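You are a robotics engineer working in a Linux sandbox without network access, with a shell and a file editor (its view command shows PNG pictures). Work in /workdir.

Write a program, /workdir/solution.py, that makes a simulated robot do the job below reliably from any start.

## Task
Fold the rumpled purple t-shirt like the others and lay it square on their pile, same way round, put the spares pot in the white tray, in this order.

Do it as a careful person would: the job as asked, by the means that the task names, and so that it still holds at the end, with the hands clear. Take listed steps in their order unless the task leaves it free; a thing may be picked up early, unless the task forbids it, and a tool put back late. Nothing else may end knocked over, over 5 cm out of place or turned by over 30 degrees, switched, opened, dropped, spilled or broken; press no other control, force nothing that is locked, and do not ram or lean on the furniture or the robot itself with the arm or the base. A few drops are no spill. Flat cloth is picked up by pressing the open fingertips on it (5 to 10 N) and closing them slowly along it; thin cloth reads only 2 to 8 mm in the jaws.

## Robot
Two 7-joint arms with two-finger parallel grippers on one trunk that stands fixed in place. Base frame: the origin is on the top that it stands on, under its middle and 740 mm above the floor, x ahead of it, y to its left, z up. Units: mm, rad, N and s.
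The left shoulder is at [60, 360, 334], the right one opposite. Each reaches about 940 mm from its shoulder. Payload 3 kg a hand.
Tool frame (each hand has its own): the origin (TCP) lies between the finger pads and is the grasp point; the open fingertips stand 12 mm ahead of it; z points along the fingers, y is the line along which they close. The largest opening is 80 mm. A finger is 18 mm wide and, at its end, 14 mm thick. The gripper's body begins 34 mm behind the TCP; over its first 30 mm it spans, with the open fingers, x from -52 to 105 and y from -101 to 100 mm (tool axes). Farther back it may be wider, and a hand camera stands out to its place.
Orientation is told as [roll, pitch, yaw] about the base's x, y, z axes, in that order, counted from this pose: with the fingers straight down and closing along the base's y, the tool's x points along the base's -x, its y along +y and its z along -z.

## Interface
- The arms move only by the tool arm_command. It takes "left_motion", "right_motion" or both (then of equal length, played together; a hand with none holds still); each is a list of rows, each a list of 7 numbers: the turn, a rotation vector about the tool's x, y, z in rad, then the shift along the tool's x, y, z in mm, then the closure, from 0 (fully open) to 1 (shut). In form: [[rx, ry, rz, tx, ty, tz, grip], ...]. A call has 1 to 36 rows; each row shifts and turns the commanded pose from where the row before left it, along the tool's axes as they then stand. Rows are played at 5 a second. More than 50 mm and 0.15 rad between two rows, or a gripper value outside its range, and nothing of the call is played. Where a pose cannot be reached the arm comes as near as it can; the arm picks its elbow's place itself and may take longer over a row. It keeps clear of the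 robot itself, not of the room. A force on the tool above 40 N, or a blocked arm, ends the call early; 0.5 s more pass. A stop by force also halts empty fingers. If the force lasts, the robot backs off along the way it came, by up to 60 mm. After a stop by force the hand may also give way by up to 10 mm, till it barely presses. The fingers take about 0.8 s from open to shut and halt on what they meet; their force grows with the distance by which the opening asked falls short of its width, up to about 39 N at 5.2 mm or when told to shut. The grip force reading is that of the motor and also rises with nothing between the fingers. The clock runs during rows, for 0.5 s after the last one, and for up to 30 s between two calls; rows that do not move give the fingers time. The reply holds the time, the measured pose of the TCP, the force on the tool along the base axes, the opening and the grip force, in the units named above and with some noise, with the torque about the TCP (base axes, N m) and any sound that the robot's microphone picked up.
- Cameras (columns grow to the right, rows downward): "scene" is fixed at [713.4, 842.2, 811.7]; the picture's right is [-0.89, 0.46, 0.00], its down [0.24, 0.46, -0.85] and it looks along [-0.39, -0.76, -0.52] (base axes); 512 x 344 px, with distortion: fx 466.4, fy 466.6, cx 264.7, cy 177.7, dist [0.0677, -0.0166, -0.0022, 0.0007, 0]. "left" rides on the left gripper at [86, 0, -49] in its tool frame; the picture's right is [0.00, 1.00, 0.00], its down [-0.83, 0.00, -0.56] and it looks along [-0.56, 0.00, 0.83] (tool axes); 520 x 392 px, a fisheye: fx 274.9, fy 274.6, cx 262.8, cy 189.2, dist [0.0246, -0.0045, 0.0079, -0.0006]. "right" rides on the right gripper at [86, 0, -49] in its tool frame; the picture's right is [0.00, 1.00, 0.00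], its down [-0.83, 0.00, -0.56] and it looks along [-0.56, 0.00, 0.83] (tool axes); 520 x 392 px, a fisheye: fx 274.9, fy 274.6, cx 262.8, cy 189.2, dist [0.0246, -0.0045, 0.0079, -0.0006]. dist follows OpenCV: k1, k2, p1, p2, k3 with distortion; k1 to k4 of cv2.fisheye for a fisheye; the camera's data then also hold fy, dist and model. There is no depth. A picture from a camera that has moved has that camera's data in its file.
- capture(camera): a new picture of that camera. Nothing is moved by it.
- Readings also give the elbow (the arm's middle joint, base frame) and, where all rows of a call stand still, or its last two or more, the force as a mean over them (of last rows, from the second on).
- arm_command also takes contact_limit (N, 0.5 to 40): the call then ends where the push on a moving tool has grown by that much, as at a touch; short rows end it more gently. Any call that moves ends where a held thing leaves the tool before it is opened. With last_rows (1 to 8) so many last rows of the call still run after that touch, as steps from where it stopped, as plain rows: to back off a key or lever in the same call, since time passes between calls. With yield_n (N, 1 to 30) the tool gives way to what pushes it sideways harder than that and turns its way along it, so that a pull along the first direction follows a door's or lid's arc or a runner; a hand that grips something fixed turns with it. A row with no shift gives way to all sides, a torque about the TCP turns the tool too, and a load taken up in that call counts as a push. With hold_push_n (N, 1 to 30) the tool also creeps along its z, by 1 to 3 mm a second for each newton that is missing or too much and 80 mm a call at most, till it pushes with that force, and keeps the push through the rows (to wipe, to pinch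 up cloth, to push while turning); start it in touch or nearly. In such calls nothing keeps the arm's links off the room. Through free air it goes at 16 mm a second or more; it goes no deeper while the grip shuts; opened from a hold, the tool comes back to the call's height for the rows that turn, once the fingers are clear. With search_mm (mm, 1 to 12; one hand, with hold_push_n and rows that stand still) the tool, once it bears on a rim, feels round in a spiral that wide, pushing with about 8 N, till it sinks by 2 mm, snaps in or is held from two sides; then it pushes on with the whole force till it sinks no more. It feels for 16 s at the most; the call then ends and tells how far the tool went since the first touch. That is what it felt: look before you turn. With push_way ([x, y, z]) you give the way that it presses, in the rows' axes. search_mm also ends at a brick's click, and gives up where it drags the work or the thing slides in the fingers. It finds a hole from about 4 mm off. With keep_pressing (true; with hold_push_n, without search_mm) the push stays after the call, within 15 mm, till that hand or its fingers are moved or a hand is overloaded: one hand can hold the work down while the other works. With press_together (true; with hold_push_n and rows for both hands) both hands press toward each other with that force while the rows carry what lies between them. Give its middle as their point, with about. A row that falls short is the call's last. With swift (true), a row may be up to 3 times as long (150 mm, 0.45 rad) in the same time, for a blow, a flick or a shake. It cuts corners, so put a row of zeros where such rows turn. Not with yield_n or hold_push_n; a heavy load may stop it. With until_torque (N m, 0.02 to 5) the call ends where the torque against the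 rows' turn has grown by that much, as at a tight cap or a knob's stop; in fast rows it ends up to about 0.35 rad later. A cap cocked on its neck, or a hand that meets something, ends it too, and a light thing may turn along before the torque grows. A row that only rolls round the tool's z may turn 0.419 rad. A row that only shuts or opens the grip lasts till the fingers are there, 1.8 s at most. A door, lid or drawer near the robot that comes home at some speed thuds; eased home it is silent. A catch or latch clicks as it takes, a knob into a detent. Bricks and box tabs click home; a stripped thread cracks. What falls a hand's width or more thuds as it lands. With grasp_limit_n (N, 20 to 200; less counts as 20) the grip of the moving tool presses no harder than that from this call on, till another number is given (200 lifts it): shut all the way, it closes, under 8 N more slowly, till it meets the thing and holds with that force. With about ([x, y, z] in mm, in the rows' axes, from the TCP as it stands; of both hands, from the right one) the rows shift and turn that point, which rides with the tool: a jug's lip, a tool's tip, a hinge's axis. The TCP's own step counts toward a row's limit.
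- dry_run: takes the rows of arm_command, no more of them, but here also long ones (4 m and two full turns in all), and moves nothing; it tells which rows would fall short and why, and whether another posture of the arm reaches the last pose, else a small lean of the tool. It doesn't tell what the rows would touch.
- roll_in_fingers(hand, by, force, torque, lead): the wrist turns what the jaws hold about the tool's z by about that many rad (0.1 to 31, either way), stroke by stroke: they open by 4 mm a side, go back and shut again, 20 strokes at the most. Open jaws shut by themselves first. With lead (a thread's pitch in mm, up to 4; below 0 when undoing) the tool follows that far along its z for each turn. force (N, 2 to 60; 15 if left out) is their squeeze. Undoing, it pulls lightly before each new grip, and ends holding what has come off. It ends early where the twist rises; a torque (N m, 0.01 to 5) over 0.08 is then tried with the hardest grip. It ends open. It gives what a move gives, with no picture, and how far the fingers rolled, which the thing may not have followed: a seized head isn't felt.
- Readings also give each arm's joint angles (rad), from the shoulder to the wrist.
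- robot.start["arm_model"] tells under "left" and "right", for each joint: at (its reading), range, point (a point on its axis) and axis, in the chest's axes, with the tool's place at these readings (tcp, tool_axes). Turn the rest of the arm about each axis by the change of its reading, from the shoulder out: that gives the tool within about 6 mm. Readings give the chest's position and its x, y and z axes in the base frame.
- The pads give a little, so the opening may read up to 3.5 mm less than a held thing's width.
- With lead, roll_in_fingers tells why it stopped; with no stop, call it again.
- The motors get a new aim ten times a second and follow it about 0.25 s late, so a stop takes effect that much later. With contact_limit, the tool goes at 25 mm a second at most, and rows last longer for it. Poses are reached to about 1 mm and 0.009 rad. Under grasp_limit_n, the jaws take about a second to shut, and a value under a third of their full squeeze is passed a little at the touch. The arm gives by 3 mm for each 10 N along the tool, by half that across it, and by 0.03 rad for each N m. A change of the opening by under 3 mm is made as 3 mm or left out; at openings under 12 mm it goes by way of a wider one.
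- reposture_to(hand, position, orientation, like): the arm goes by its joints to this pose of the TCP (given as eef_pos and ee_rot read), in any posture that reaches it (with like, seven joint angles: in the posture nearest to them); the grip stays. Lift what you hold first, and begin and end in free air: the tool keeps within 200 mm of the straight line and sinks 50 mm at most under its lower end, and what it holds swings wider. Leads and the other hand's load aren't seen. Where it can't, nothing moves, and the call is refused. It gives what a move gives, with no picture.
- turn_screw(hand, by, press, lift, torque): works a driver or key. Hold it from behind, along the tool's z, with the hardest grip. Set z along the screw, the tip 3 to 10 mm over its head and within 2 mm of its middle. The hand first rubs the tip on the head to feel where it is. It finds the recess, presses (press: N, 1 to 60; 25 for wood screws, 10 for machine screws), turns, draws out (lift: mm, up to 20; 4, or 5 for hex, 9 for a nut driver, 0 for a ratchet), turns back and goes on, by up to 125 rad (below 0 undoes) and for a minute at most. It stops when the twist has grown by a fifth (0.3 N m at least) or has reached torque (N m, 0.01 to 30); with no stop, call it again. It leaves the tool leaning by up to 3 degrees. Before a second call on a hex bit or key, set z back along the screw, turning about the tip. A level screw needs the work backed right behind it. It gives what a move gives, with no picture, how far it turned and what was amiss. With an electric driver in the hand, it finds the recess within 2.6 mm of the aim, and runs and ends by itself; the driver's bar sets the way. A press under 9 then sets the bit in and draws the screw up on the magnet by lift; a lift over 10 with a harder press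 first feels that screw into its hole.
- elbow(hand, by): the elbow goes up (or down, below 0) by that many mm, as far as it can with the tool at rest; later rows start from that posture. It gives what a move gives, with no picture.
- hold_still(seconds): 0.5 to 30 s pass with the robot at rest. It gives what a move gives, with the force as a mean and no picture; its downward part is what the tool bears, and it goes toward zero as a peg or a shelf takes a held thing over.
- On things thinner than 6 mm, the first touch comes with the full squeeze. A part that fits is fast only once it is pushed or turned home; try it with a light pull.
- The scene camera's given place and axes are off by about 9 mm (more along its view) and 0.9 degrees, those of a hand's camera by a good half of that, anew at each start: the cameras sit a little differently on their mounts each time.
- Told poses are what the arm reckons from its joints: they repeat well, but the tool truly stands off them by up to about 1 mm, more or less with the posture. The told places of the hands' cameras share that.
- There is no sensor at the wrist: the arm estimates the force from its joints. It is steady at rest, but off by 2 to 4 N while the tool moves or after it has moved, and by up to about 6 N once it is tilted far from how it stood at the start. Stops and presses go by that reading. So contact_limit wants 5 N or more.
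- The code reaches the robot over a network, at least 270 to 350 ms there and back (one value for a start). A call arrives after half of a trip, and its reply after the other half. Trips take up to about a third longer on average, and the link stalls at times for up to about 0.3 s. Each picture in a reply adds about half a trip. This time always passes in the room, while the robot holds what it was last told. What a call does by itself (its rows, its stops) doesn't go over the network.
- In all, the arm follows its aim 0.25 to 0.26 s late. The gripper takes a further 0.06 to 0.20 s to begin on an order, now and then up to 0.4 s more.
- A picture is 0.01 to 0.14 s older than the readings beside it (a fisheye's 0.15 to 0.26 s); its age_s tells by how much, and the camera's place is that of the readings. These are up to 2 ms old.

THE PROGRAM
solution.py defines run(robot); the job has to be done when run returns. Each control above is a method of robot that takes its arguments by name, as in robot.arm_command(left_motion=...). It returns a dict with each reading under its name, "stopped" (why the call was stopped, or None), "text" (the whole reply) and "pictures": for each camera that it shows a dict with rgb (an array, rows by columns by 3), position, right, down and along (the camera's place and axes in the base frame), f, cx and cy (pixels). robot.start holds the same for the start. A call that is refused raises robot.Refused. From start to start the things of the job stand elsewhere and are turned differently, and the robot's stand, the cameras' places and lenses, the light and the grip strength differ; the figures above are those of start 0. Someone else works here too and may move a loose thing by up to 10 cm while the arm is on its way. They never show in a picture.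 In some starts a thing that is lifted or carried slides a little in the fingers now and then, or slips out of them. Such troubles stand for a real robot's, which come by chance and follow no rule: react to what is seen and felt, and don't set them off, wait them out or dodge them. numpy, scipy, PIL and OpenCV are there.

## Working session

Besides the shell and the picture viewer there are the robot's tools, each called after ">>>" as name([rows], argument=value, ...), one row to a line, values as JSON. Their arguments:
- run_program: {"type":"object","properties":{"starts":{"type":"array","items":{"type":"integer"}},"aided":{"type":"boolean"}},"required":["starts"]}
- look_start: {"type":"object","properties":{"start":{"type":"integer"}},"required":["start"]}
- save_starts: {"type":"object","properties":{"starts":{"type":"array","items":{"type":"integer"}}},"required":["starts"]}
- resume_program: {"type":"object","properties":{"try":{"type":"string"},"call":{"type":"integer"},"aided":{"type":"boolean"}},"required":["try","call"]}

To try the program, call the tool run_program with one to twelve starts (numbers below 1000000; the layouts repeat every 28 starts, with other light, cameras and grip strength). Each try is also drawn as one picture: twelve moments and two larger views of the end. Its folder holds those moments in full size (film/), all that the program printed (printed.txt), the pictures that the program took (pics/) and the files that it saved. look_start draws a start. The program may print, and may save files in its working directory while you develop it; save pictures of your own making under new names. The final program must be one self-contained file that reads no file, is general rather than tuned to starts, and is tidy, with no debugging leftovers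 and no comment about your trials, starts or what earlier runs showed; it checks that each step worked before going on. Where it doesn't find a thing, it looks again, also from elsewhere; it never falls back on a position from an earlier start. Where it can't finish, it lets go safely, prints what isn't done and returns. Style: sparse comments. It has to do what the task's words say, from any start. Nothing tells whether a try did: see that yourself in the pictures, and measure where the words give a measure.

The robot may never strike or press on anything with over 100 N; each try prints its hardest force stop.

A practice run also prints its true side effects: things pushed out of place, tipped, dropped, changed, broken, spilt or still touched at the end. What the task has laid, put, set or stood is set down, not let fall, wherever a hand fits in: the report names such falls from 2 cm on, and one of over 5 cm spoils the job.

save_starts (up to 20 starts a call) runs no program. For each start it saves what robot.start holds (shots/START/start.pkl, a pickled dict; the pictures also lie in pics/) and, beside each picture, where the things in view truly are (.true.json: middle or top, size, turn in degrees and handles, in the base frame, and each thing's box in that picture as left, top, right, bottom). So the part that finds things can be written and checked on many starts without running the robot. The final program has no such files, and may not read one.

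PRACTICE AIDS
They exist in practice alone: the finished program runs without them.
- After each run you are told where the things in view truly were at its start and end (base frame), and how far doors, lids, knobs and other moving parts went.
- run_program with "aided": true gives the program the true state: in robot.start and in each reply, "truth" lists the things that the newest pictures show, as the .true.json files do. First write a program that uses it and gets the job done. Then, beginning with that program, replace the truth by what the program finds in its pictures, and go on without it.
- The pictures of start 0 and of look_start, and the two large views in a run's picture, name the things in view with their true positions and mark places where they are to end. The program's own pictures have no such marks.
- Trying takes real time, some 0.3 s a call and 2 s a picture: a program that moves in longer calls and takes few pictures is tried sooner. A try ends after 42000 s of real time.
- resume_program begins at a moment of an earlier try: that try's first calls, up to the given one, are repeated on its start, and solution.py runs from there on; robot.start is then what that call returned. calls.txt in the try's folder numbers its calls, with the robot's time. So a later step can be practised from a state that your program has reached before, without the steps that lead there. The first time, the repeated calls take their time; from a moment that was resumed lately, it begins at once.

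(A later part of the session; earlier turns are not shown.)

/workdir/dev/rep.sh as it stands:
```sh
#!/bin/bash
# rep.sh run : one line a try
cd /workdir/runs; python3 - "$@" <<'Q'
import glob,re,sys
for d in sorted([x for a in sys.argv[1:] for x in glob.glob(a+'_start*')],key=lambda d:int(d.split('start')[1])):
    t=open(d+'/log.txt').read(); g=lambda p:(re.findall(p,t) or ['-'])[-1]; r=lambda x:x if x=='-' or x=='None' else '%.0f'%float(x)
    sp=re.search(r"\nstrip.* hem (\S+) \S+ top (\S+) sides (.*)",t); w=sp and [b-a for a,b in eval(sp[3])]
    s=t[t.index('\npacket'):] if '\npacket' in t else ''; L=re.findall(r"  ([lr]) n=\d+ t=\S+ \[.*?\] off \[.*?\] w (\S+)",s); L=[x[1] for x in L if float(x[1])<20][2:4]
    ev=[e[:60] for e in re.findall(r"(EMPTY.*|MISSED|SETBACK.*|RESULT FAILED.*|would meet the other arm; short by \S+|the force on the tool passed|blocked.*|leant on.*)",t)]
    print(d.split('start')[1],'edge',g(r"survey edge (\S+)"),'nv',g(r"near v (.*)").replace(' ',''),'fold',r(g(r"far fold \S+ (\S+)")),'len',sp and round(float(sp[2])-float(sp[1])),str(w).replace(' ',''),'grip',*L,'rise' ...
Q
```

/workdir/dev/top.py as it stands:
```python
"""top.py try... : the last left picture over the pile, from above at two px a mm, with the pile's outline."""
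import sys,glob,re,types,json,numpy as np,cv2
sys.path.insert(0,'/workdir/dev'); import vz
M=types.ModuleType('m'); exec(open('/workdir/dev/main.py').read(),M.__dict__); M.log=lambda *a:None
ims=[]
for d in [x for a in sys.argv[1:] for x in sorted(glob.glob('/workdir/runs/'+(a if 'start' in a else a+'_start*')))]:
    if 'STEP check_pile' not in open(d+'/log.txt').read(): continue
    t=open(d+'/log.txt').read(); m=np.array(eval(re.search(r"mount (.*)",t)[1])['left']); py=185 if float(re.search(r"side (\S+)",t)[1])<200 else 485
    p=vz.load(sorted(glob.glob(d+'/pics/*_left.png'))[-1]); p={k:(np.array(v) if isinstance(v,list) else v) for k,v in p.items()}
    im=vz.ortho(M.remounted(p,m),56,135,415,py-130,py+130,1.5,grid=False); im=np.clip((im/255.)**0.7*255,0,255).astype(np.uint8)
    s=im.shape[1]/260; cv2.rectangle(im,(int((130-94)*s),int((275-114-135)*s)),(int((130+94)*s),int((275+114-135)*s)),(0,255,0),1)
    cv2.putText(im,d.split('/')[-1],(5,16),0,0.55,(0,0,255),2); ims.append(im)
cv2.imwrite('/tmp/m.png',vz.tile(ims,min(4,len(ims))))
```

```bash
cd /workdir/dev; grep -n "leave_pot\|STRIP_WIDTH, 8" main.py; grep -h "^pot \|STEP pot" ../runs/*_start{58,86,114,30,2}/log.txt 2>/dev/null | cut -c1-140; cat build.sh
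```

```text
768:        hem_fold, fold = (min(v[np.abs(u + k) < 25].min() + STRIP_WIDTH, 88) for k in (370, 80))
1034:        self.leave_pot(AJAR)
1037:    def leave_pot(self, closure):
1071:                    self.leave_pot(0.0)
STEP pot [61.11, -178.46] [276.0, -146.0] -215.51 -28.03
pot [61.11, -178.46] [50.26, -177.47] 70.0 38.0
pot close [50.71, -176.73]
STEP pot [276.98, -148.82] [276.0, -146.0] 0.17 2.98
STEP pot [59.83, -178.78] [276.0, -146.0] -216.83 -28.07
pot [59.83, -178.78] [50.2, -177.56] 70.0 38.0
pot close [51.26, -177.12]
STEP pot [277.33, -150.38] [278.0, -146.0] -1.85 4.03
STEP pot [52.2, -177.47] [278.0, -150.0] -221.58 -51.42
pot [52.2, -177.47] [53.26, -177.12] 70.0 38.0
pot close [54.12, -173.56]
STEP pot [275.29, -151.24] [282.0, -148.0] -7.35 1.27
STEP pot [53.66, -178.14] [278.0, -148.0] -223.96 -32.86
pot [53.66, -178.14] [50.17, -176.52] 70.0 38.0
pot close [51.44, -173.75]
STEP pot [275.84, -149.95] [278.0, -148.0] -2.61 1.28
#!/bin/bash
# build.sh [tail.py] : development build; build.sh final : without the #D lines
cd /workdir/dev
if [ "$1" = final ]; then grep -v '#D$' main.py > ../solution.py; else cat main.py $1 > ../solution.py; fi
python3 -m py_compile ../solution.py && rm -rf ../__pycache__; wc -l ../solution.py
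```

```bash
cd /workdir/dev; V=pot python3 fp.py 2 2>&1 | tail -20
```

```text
8 take_pot settle r [83,-120,127] q[1.4,-0.1,-0.0,2.8,0.2,1.1,0.1]
9 take_pot  r [83,-120,127] q[1.4,-0.1,-0.0,2.8,0.2,1.1,0.1]
10 take_pot  r [67,-150,68] q[1.4,0.1,0.0,2.9,0.3,0.9,0.1]
11 take_pot  r [50,-179,25] q[1.4,0.2,0.1,2.9,0.4,0.7,0.0]
12 take_pot  r [50,-179,25] q[1.4,0.2,0.1,2.9,0.4,0.7,0.0]
13 carry_pot  r [280,-150,61] q[1.0,0.2,-0.3,2.6,0.6,0.9,0.1]
14 set_pot_down  r [280,-150,27] q[1.0,0.4,-0.3,2.6,0.6,0.9,0.1]
15 leave_pot  r [280,-150,27] q[1.0,0.4,-0.3,2.6,0.6,0.9,0.1]
16 leave_pot  r [416,-150,168] q[0.9,0.2,-0.5,2.2,0.3,1.3,0.2]
A take_pot r:post:h4=-18(s2 c10)
A carry_pot r:post:h4=-25(s2 c13)
```

```bash
cd /workdir/dev; cp main.py main_070.py; ./build.sh
```

```text
1103 ../solution.py
```

>>> run_program(starts=[120,121,122,123,124,125,126,127,128,129,130,143])

```text
start 120: the program ran to its end; ended at 281 s after 130 calls; force stops 0; side effects: none; picture: runs/070_start120/film.png
truly, at the start (base frame, mm): purple t-shirt middle [214.0, 146.0, 22.0], its own corners (two of the hem, then the upper outer ends) [[255.0, 184.0, 3.0], [212.0, 139.0, 2.0], [164.0, 195.0, 1.0], [291.0, 50.0, 2.0]], the middle of its top edge [181.0, 99.0, 2.0], 22% lying open; spares pot middle [166.0, -131.0, 17.0], turned 176.0 degrees; order tray top [312.0, -290.0, 4.0], turned 127.0 degrees; white tray middle [312.0, -290.0, 11.0], turned 127.0 degrees
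truly, at the end (base frame, mm): purple t-shirt middle [281.0, 485.0, 56.0], its own corners (two of the hem, then the upper outer ends) [[187.0, 453.0, 47.0], [197.0, 522.0, 47.0], [239.0, 419.0, 69.0], [242.0, 553.0, 62.0]], the middle of its top edge [167.0, 475.0, 43.0], 25% lying open; spares pot middle [314.0, -294.0, 21.0], turned 172.0 degrees; order tray top [312.0, -290.0, 4.0], turned 127.0 degrees; white tray middle [312.0, -290.0, 11.0], turned 127.0 degrees; folded purple t-shirt middle [275.0, 485.0, 31.0], turned 91.0 degrees; folded purple t-shirt middle [265.0, 481.0, 10.0], turned 89.0 degrees

start 121: the program ran to its end; ended at 266 s after 113 calls; force stops 0; side effects: none; picture: runs/070_start121/film.png
truly, at the start (base frame, mm): purple t-shirt middle [305.0, 34.0, 22.0], its own corners (two of the hem, then the upper outer ends) [[354.0, 60.0, 3.0], [301.0, 28.0, 2.0], [269.0, 95.0, 1.0], [354.0, -79.0, 2.0]], the middle of its top edge [261.0, -3.0, 2.0], 22% lying open; spares pot middle [95.0, -211.0, 17.0], turned -94.0 degrees; order tray top [231.0, -282.0, 4.0], turned 91.0 degrees; white tray middle [231.0, -282.0, 11.0], turned 91.0 degrees
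truly, at the end (base frame, mm): purple t-shirt middle [285.0, 487.0, 55.0], its own corners (two of the hem, then the upper outer ends) [[178.0, 439.0, 51.0], [180.0, 531.0, 49.0], [251.0, 434.0, 65.0], [247.0, 550.0, 60.0]], the middle of its top edge [178.0, 486.0, 52.0], 26% lying open; spares pot middle [233.0, -284.0, 21.0], turned -123.0 degrees; order tray top [231.0, -282.0, 4.0], turned 91.0 degrees; white tray middle [231.0, -282.0, 11.0], turned 91.0 degrees; folded purple t-shirt middle [275.0, 485.0, 31.0], turned 91.0 degrees; folded purple t-shirt middle [265.0, 481.0, 10.0], turned 89.0 degrees

start 122: the program ran to its end; ended at 284 s after 119 calls; force stops 0; side effects: none; picture: runs/070_start122/film.png
truly, at the start (base frame, mm): purple t-shirt middle [302.0, 28.0, 22.0], its own corners (two of the hem, then the upper outer ends) [[357.0, 41.0, 3.0], [297.0, 24.0, 2.0], [283.0, 96.0, 1.0], [322.0, -93.0, 2.0]], the middle of its top edge [250.0, 3.0, 2.0], 22% lying open; spares pot middle [104.0, -170.0, 17.0], turned -29.0 degrees; order tray top [342.0, -178.0, 4.0], turned 96.0 degrees; white tray middle [342.0, -178.0, 11.0], turned 96.0 degrees
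truly, at the end (base frame, mm): purple t-shirt middle [276.0, 484.0, 55.0], its own corners (two of the hem, then the upper outer ends) [[188.0, 439.0, 43.0], [213.0, 522.0, 53.0], [227.0, 434.0, 65.0], [220.0, 538.0, 60.0]], the middle of its top edge [163.0, 479.0, 43.0], 26% lying open; spares pot middle [339.0, -180.0, 21.0], turned -59.0 degrees; order tray top [342.0, -178.0, 4.0], turned 96.0 degrees; white tray middle [342.0, -178.0, 11.0], turned 96.0 degrees; folded purple t-shirt middle [275.0, 485.0, 31.0], turned 91.0 degrees; folded purple t-shirt middle [265.0, 481.0, 10.0], turned 89.0 degrees

start 123: the program ran to its end; ended at 283 s after 131 calls; force stops 0; side effects: none; picture: runs/070_start123/film.png
truly, at the start (base frame, mm): purple t-shirt middle [235.0, 48.0, 22.0], its own corners (two of the hem, then the upper outer ends) [[290.0, 53.0, 3.0], [229.0, 44.0, 2.0], [225.0, 118.0, 1.0], [237.0, -75.0, 1.0]], the middle of its top edge [180.0, 31.0, 2.0], 22% lying open; spares pot middle [147.0, -187.0, 17.0], turned 108.0 degrees; order tray top [281.0, -291.0, 4.0], turned 59.0 degrees; white tray middle [281.0, -291.0, 11.0], turned 59.0 degrees
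truly, at the end (base frame, mm): purple t-shirt middle [279.0, 486.0, 54.0], its own corners (two of the hem, then the upper outer ends) [[186.0, 450.0, 47.0], [192.0, 520.0, 45.0], [231.0, 425.0, 62.0], [229.0, 544.0, 53.0]], the middle of its top edge [162.0, 482.0, 43.0], 27% lying open; spares pot middle [283.0, -296.0, 21.0], turned 80.0 degrees; order tray top [281.0, -291.0, 4.0], turned 59.0 degrees; white tray middle [281.0, -291.0, 11.0], turned 59.0 degrees; folded purple t-shirt middle [275.0, 485.0, 31.0], turned 91.0 degrees; folded purple t-shirt middle [265.0, 481.0, 10.0], turned 89.0 degrees

start 124: the program ran to its end; ended at 311 s after 133 calls; force stops 0; side effects: none; picture: runs/070_start124/film.png
truly, at the start (base frame, mm): purple t-shirt middle [284.0, 91.0, 22.0], its own corners (two of the hem, then the upper outer ends) [[339.0, 96.0, 3.0], [278.0, 87.0, 2.0], [273.0, 161.0, 1.0], [287.0, -32.0, 2.0]], the middle of its top edge [229.0, 73.0, 2.0], 22% lying open; spares pot middle [48.0, -167.0, 17.0], turned -101.0 degrees; order tray top [300.0, -258.0, 4.0], turned 111.0 degrees; white tray middle [300.0, -258.0, 11.0], turned 111.0 degrees
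truly, at the end (base frame, mm): purple t-shirt middle [284.0, 482.0, 55.0], its own corners (two of the hem, then the upper outer ends) [[201.0, 471.0, 49.0], [190.0, 541.0, 43.0], [236.0, 421.0, 62.0], [226.0, 539.0, 58.0]], the middle of its top edge [170.0, 478.0, 43.0], 26% lying open; spares pot middle [300.0, -262.0, 21.0], turned -126.0 degrees; order tray top [300.0, -258.0, 4.0], turned 111.0 degrees; white tray middle [300.0, -258.0, 11.0], turned 111.0 degrees; folded purple t-shirt middle [275.0, 485.0, 31.0], turned 91.0 degrees; folded purple t-shirt middle [265.0, 481.0, 10.0], turned 89.0 degrees

start 125: the program ran to its end; ended at 299 s after 147 calls; force stops 0; side effects: none; picture: runs/070_start125/film.png
truly, at the start (base frame, mm): purple t-shirt middle [280.0, 43.0, 22.0], its own corners (two of the hem, then the upper outer ends) [[334.0, 54.0, 3.0], [274.0, 39.0, 2.0], [263.0, 111.0, 1.0], [295.0, -79.0, 2.0]], the middle of its top edge [227.0, 20.0, 2.0], 22% lying open; spares pot middle [120.0, -233.0, 17.0], turned 157.0 degrees; order tray top [307.0, -194.0, 4.0], turned -44.0 degrees; white tray middle [307.0, -194.0, 11.0], turned -44.0 degrees
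truly, at the end (base frame, mm): purple t-shirt middle [280.0, 483.0, 56.0], its own corners (two of the hem, then the upper outer ends) [[196.0, 447.0, 56.0], [193.0, 533.0, 48.0], [241.0, 428.0, 73.0], [221.0, 537.0, 57.0]], the middle of its top edge [167.0, 480.0, 43.0], 26% lying open; spares pot middle [309.0, -196.0, 21.0], turned 125.0 degrees; order tray top [307.0, -194.0, 4.0], turned -44.0 degrees; white tray middle [307.0, -194.0, 11.0], turned -44.0 degrees; folded purple t-shirt middle [275.0, 485.0, 31.0], turned 91.0 degrees; folded purple t-shirt middle [265.0, 481.0, 10.0], turned 89.0 degrees

start 126: the program ran to its end; ended at 280 s after 113 calls; force stops 0; side effects: none; picture: runs/070_start126/film.png
truly, at the start (base frame, mm): purple t-shirt middle [300.0, -230.0, 22.0], its own corners (two of the hem, then the upper outer ends) [[355.0, -222.0, 3.0], [295.0, -234.0, 2.0], [286.0, -161.0, 1.0], [310.0, -352.0, 2.0]], the middle of its top edge [246.0, -251.0, 2.0], 22% lying open; spares pot middle [153.0, -620.0, 17.0], turned 41.0 degrees; order tray top [336.0, -552.0, 4.0], turned 117.0 degrees
truly, at the end (base frame, mm): purple t-shirt middle [278.0, 187.0, 56.0], its own corners (two of the hem, then the upper outer ends) [[183.0, 147.0, 47.0], [187.0, 212.0, 44.0], [225.0, 131.0, 67.0], [232.0, 254.0, 51.0]], the middle of its top edge [167.0, 184.0, 44.0], 24% lying open; spares pot middle [334.0, -552.0, 21.0], turned 41.0 degrees; order tray top [336.0, -552.0, 4.0], turned 117.0 degrees; white tray middle [336.0, -552.0, 11.0], turned 117.0 degrees; folded purple t-shirt middle [275.0, 185.0, 31.0], turned 91.0 degrees; folded purple t-shirt middle [265.0, 181.0, 10.0], turned 89.0 degrees

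start 127: the program ran to its end; ended at 274 s after 128 calls; force stops 0; side effects: none; picture: runs/070_start127/film.png
truly, at the start (base frame, mm): purple t-shirt middle [242.0, 20.0, 22.0], its own corners (two of the hem, then the upper outer ends) [[295.0, 36.0, 3.0], [237.0, 15.0, 2.0], [218.0, 86.0, 1.0], [269.0, -100.0, 2.0]], the middle of its top edge [191.0, -8.0, 2.0], 22% lying open; spares pot middle [168.0, -202.0, 17.0], turned 45.0 degrees; order tray top [316.0, -244.0, 4.0], turned -169.0 degrees; white tray middle [316.0, -244.0, 11.0], turned -169.0 degrees
truly, at the end (base frame, mm): purple t-shirt middle [273.0, 482.0, 56.0], its own corners (two of the hem, then the upper outer ends) [[192.0, 425.0, 47.0], [192.0, 539.0, 43.0], [215.0, 430.0, 64.0], [207.0, 523.0, 43.0]], the middle of its top edge [157.0, 481.0, 35.0], 27% lying open; spares pot middle [317.0, -248.0, 21.0], turned 39.0 degrees; order tray top [316.0, -244.0, 4.0], turned -169.0 degrees; white tray middle [316.0, -244.0, 11.0], turned -169.0 degrees; folded purple t-shirt middle [275.0, 485.0, 31.0], turned 91.0 degrees; folded purple t-shirt middle [265.0, 481.0, 10.0], turned 89.0 degrees

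start 128: the program ran to its end; ended at 264 s after 115 calls; force stops 0; side effects: none; picture: runs/070_start128/film.png
truly, at the start (base frame, mm): purple t-shirt middle [277.0, 143.0, 22.0], its own corners (two of the hem, then the upper outer ends) [[330.0, 159.0, 3.0], [272.0, 138.0, 2.0], [253.0, 209.0, 1.0], [304.0, 23.0, 2.0]], the middle of its top edge [226.0, 115.0, 2.0], 22% lying open; spares pot middle [86.0, -82.0, 17.0], turned -57.0 degrees; order tray top [394.0, -273.0, 4.0], turned 95.0 degrees; white tray middle [394.0, -273.0, 11.0], turned 95.0 degrees
truly, at the end (base frame, mm): purple t-shirt middle [279.0, 485.0, 55.0], its own corners (two of the hem, then the upper outer ends) [[186.0, 462.0, 56.0], [165.0, 541.0, 41.0], [241.0, 425.0, 66.0], [224.0, 542.0, 52.0]], the middle of its top edge [170.0, 480.0, 45.0], 25% lying open; spares pot middle [396.0, -274.0, 21.0], turned -67.0 degrees; order tray top [394.0, -273.0, 4.0], turned 95.0 degrees; white tray middle [394.0, -273.0, 11.0], turned 95.0 degrees; folded purple t-shirt middle [276.0, 485.0, 31.0], turned 91.0 degrees; folded purple t-shirt middle [266.0, 481.0, 10.0], turned 88.0 degrees

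start 129: the program ran to its end; ended at 292 s after 119 calls; force stops 0; side effects: none; picture: runs/070_start129/film.png
truly, at the start (base frame, mm): purple t-shirt middle [237.0, 117.0, 22.0], its own corners (two of the hem, then the upper outer ends) [[291.0, 129.0, 3.0], [231.0, 113.0, 2.0], [218.0, 185.0, 1.0], [255.0, -4.0, 2.0]], the middle of its top edge [184.0, 93.0, 2.0], 22% lying open; spares pot middle [139.0, -145.0, 17.0], turned 121.0 degrees; order tray top [302.0, -216.0, 4.0], turned 92.0 degrees; white tray middle [302.0, -216.0, 11.0], turned 92.0 degrees
truly, at the end (base frame, mm): purple t-shirt middle [278.0, 482.0, 55.0], its own corners (two of the hem, then the upper outer ends) [[187.0, 432.0, 44.0], [200.0, 514.0, 49.0], [231.0, 425.0, 61.0], [224.0, 536.0, 54.0]], the middle of its top edge [163.0, 481.0, 43.0], 26% lying open; spares pot middle [303.0, -218.0, 21.0], turned 111.0 degrees; order tray top [302.0, -216.0, 4.0], turned 92.0 degrees; white tray middle [302.0, -216.0, 11.0], turned 92.0 degrees; folded purple t-shirt middle [275.0, 485.0, 31.0], turned 91.0 degrees; folded purple t-shirt middle [265.0, 481.0, 10.0], turned 89.0 degrees

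start 130: the program ran to its end; ended at 255 s after 113 calls; force stops 0; side effects: none; picture: runs/070_start130/film.png
truly, at the start (base frame, mm): purple t-shirt middle [212.0, 24.0, 22.0], its own corners (two of the hem, then the upper outer ends) [[261.0, 51.0, 3.0], [209.0, 18.0, 2.0], [175.0, 83.0, 1.0], [265.0, -87.0, 1.0]], the middle of its top edge [169.0, -15.0, 2.0], 22% lying open; spares pot middle [118.0, -141.0, 17.0], turned 32.0 degrees; order tray top [335.0, -316.0, 4.0], turned 65.0 degrees; white tray middle [335.0, -316.0, 11.0], turned 65.0 degrees
truly, at the end (base frame, mm): purple t-shirt middle [285.0, 488.0, 57.0], its own corners (two of the hem, then the upper outer ends) [[196.0, 462.0, 55.0], [197.0, 533.0, 48.0], [245.0, 437.0, 68.0], [228.0, 553.0, 61.0]], the middle of its top edge [173.0, 482.0, 43.0], 25% lying open; spares pot middle [337.0, -320.0, 21.0], turned 11.0 degrees; order tray top [335.0, -316.0, 4.0], turned 65.0 degrees; white tray middle [335.0, -316.0, 11.0], turned 65.0 degrees; folded purple t-shirt middle [275.0, 485.0, 31.0], turned 91.0 degrees; folded purple t-shirt middle [265.0, 481.0, 10.0], turned 89.0 degrees

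start 143: the program ran to its end; ended at 267 s after 113 calls; force stops 0; side effects: none; picture: runs/070_start143/film.png
truly, at the start (base frame, mm): purple t-shirt middle [279.0, 13.0, 22.0], its own corners (two of the hem, then the upper outer ends) [[334.0, 13.0, 3.0], [273.0, 9.0, 2.0], [275.0, 83.0, 1.0], [270.0, -110.0, 2.0]], the middle of its top edge [222.0, 0.0, 2.0], 22% lying open; spares pot middle [64.0, -194.0, 17.0], turned -101.0 degrees; order tray top [256.0, -355.0, 4.0], turned 148.0 degrees; white tray middle [256.0, -355.0, 11.0], turned 148.0 degrees
truly, at the end (base frame, mm): purple t-shirt middle [281.0, 483.0, 54.0], its own corners (two of the hem, then the upper outer ends) [[185.0, 433.0, 50.0], [193.0, 524.0, 45.0], [234.0, 427.0, 65.0], [224.0, 539.0, 56.0]], the middle of its top edge [168.0, 476.0, 43.0], 26% lying open; spares pot middle [256.0, -360.0, 21.0], turned 179.0 degrees; order tray top [256.0, -355.0, 4.0], turned 148.0 degrees; white tray middle [256.0, -355.0, 11.0], turned 148.0 degrees; folded purple t-shirt middle [275.0, 485.0, 31.0], turned 91.0 degrees; folded purple t-shirt middle [265.0, 481.0, 10.0], turned 89.0 degrees
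```

```bash
cd /workdir/dev; ./rep.sh 070; cat ../runs/070_*/printed.txt | sort | uniq -c | head; python3 top.py 070
```

```text
120 edge 471.0 nv [-91,-90,-85,-80,-77,-87,-88] fold 76 len 416 [160,163,160,158,152,172,164] grip 6.5 6.1 rise 0 size 222 188 heart 6 SETBACK the pot is not where it was
121 edge 470.0 nv [-89,-94,-92,-88,-83,-91,-89] fold 74 len 426 [153,164,165,163,160,170,167] grip 6.5 7.0 rise 3 size 223 192 heart -4
122 edge 471.0 nv [-84,-93,-92,-85,-84,-91,-92] fold 73 len 418 [147,157,160,152,153,173,160] grip 6.9 6.1 rise 5 size 223 191 heart -2
123 edge 471.0 nv [-86,-90,-87,-82,-76,-83,-87] fold 79 len 411 [161,167,164,160,155,162,165] grip 7.7 6.7 rise 0 size 224 188 heart -4 SETBACK a move ended early (stopped in row 6 (right hand): t
124 edge 468.0 nv [-96,-96,-93,-86,-81,-91,-92] fold 73 len 421 [154,162,164,158,154,175,167] grip 6.3 6.3 rise 6 size 227 195 heart -0 SETBACK a move ended early (stopped in row 6 (right hand): t
125 edge 467.0 nv [-97,-97,-94,-86,-79,-92,-91] fold 73 len 415 [160,166,166,160,154,174,165] grip 6.9 5.7 rise 6 size 224 191 heart 7 SETBACK the pot is not where it was
126 edge 470.0 nv [-77,-84,-83,-81,-77,-90,-94] fold 74 len 415 [156,160,160,159,152,171,170] grip 7.3 7.0 rise 2 size 227 187 heart -0
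127 edge 471.0 nv [-81,-85,-84,-80,-74,-87,-91] fold 74 len 417 [161,170,163,162,152,173,171] grip 6.2 6.2 rise 4 size 226 206 heart -8 SETBACK the pot is not where it was
128 edge 469.0 nv [-90,-94,-92,-87,-82,-93,-97] fold 73 len 432 [151,161,164,163,156,171,174] grip 6.6 7.3 rise 0 size 227 193 heart 6
129 edge 469.0 nv [-77,-84,-83,-79,-75,-84,-88] fold 79 len 418 [159,167,168,165,159,167,171] grip 6.5 7.7 rise 0 size 224 189 heart -10
130 edge 471.0 nv [-95,-95,-94,-91,-84,-92,-88] fold 73 len 420 [163,168,170,167,161,168,164] grip 6.6 6.9 rise 4 size 224 189 heart -1
143 edge 472.0 nv [-85,-85,-83,-79,-75,-88,-90] fold 75 len 410 [160,159,156,155,152,166,170] grip 6.4 6.2 rise 0 size 220 194 heart 3
```

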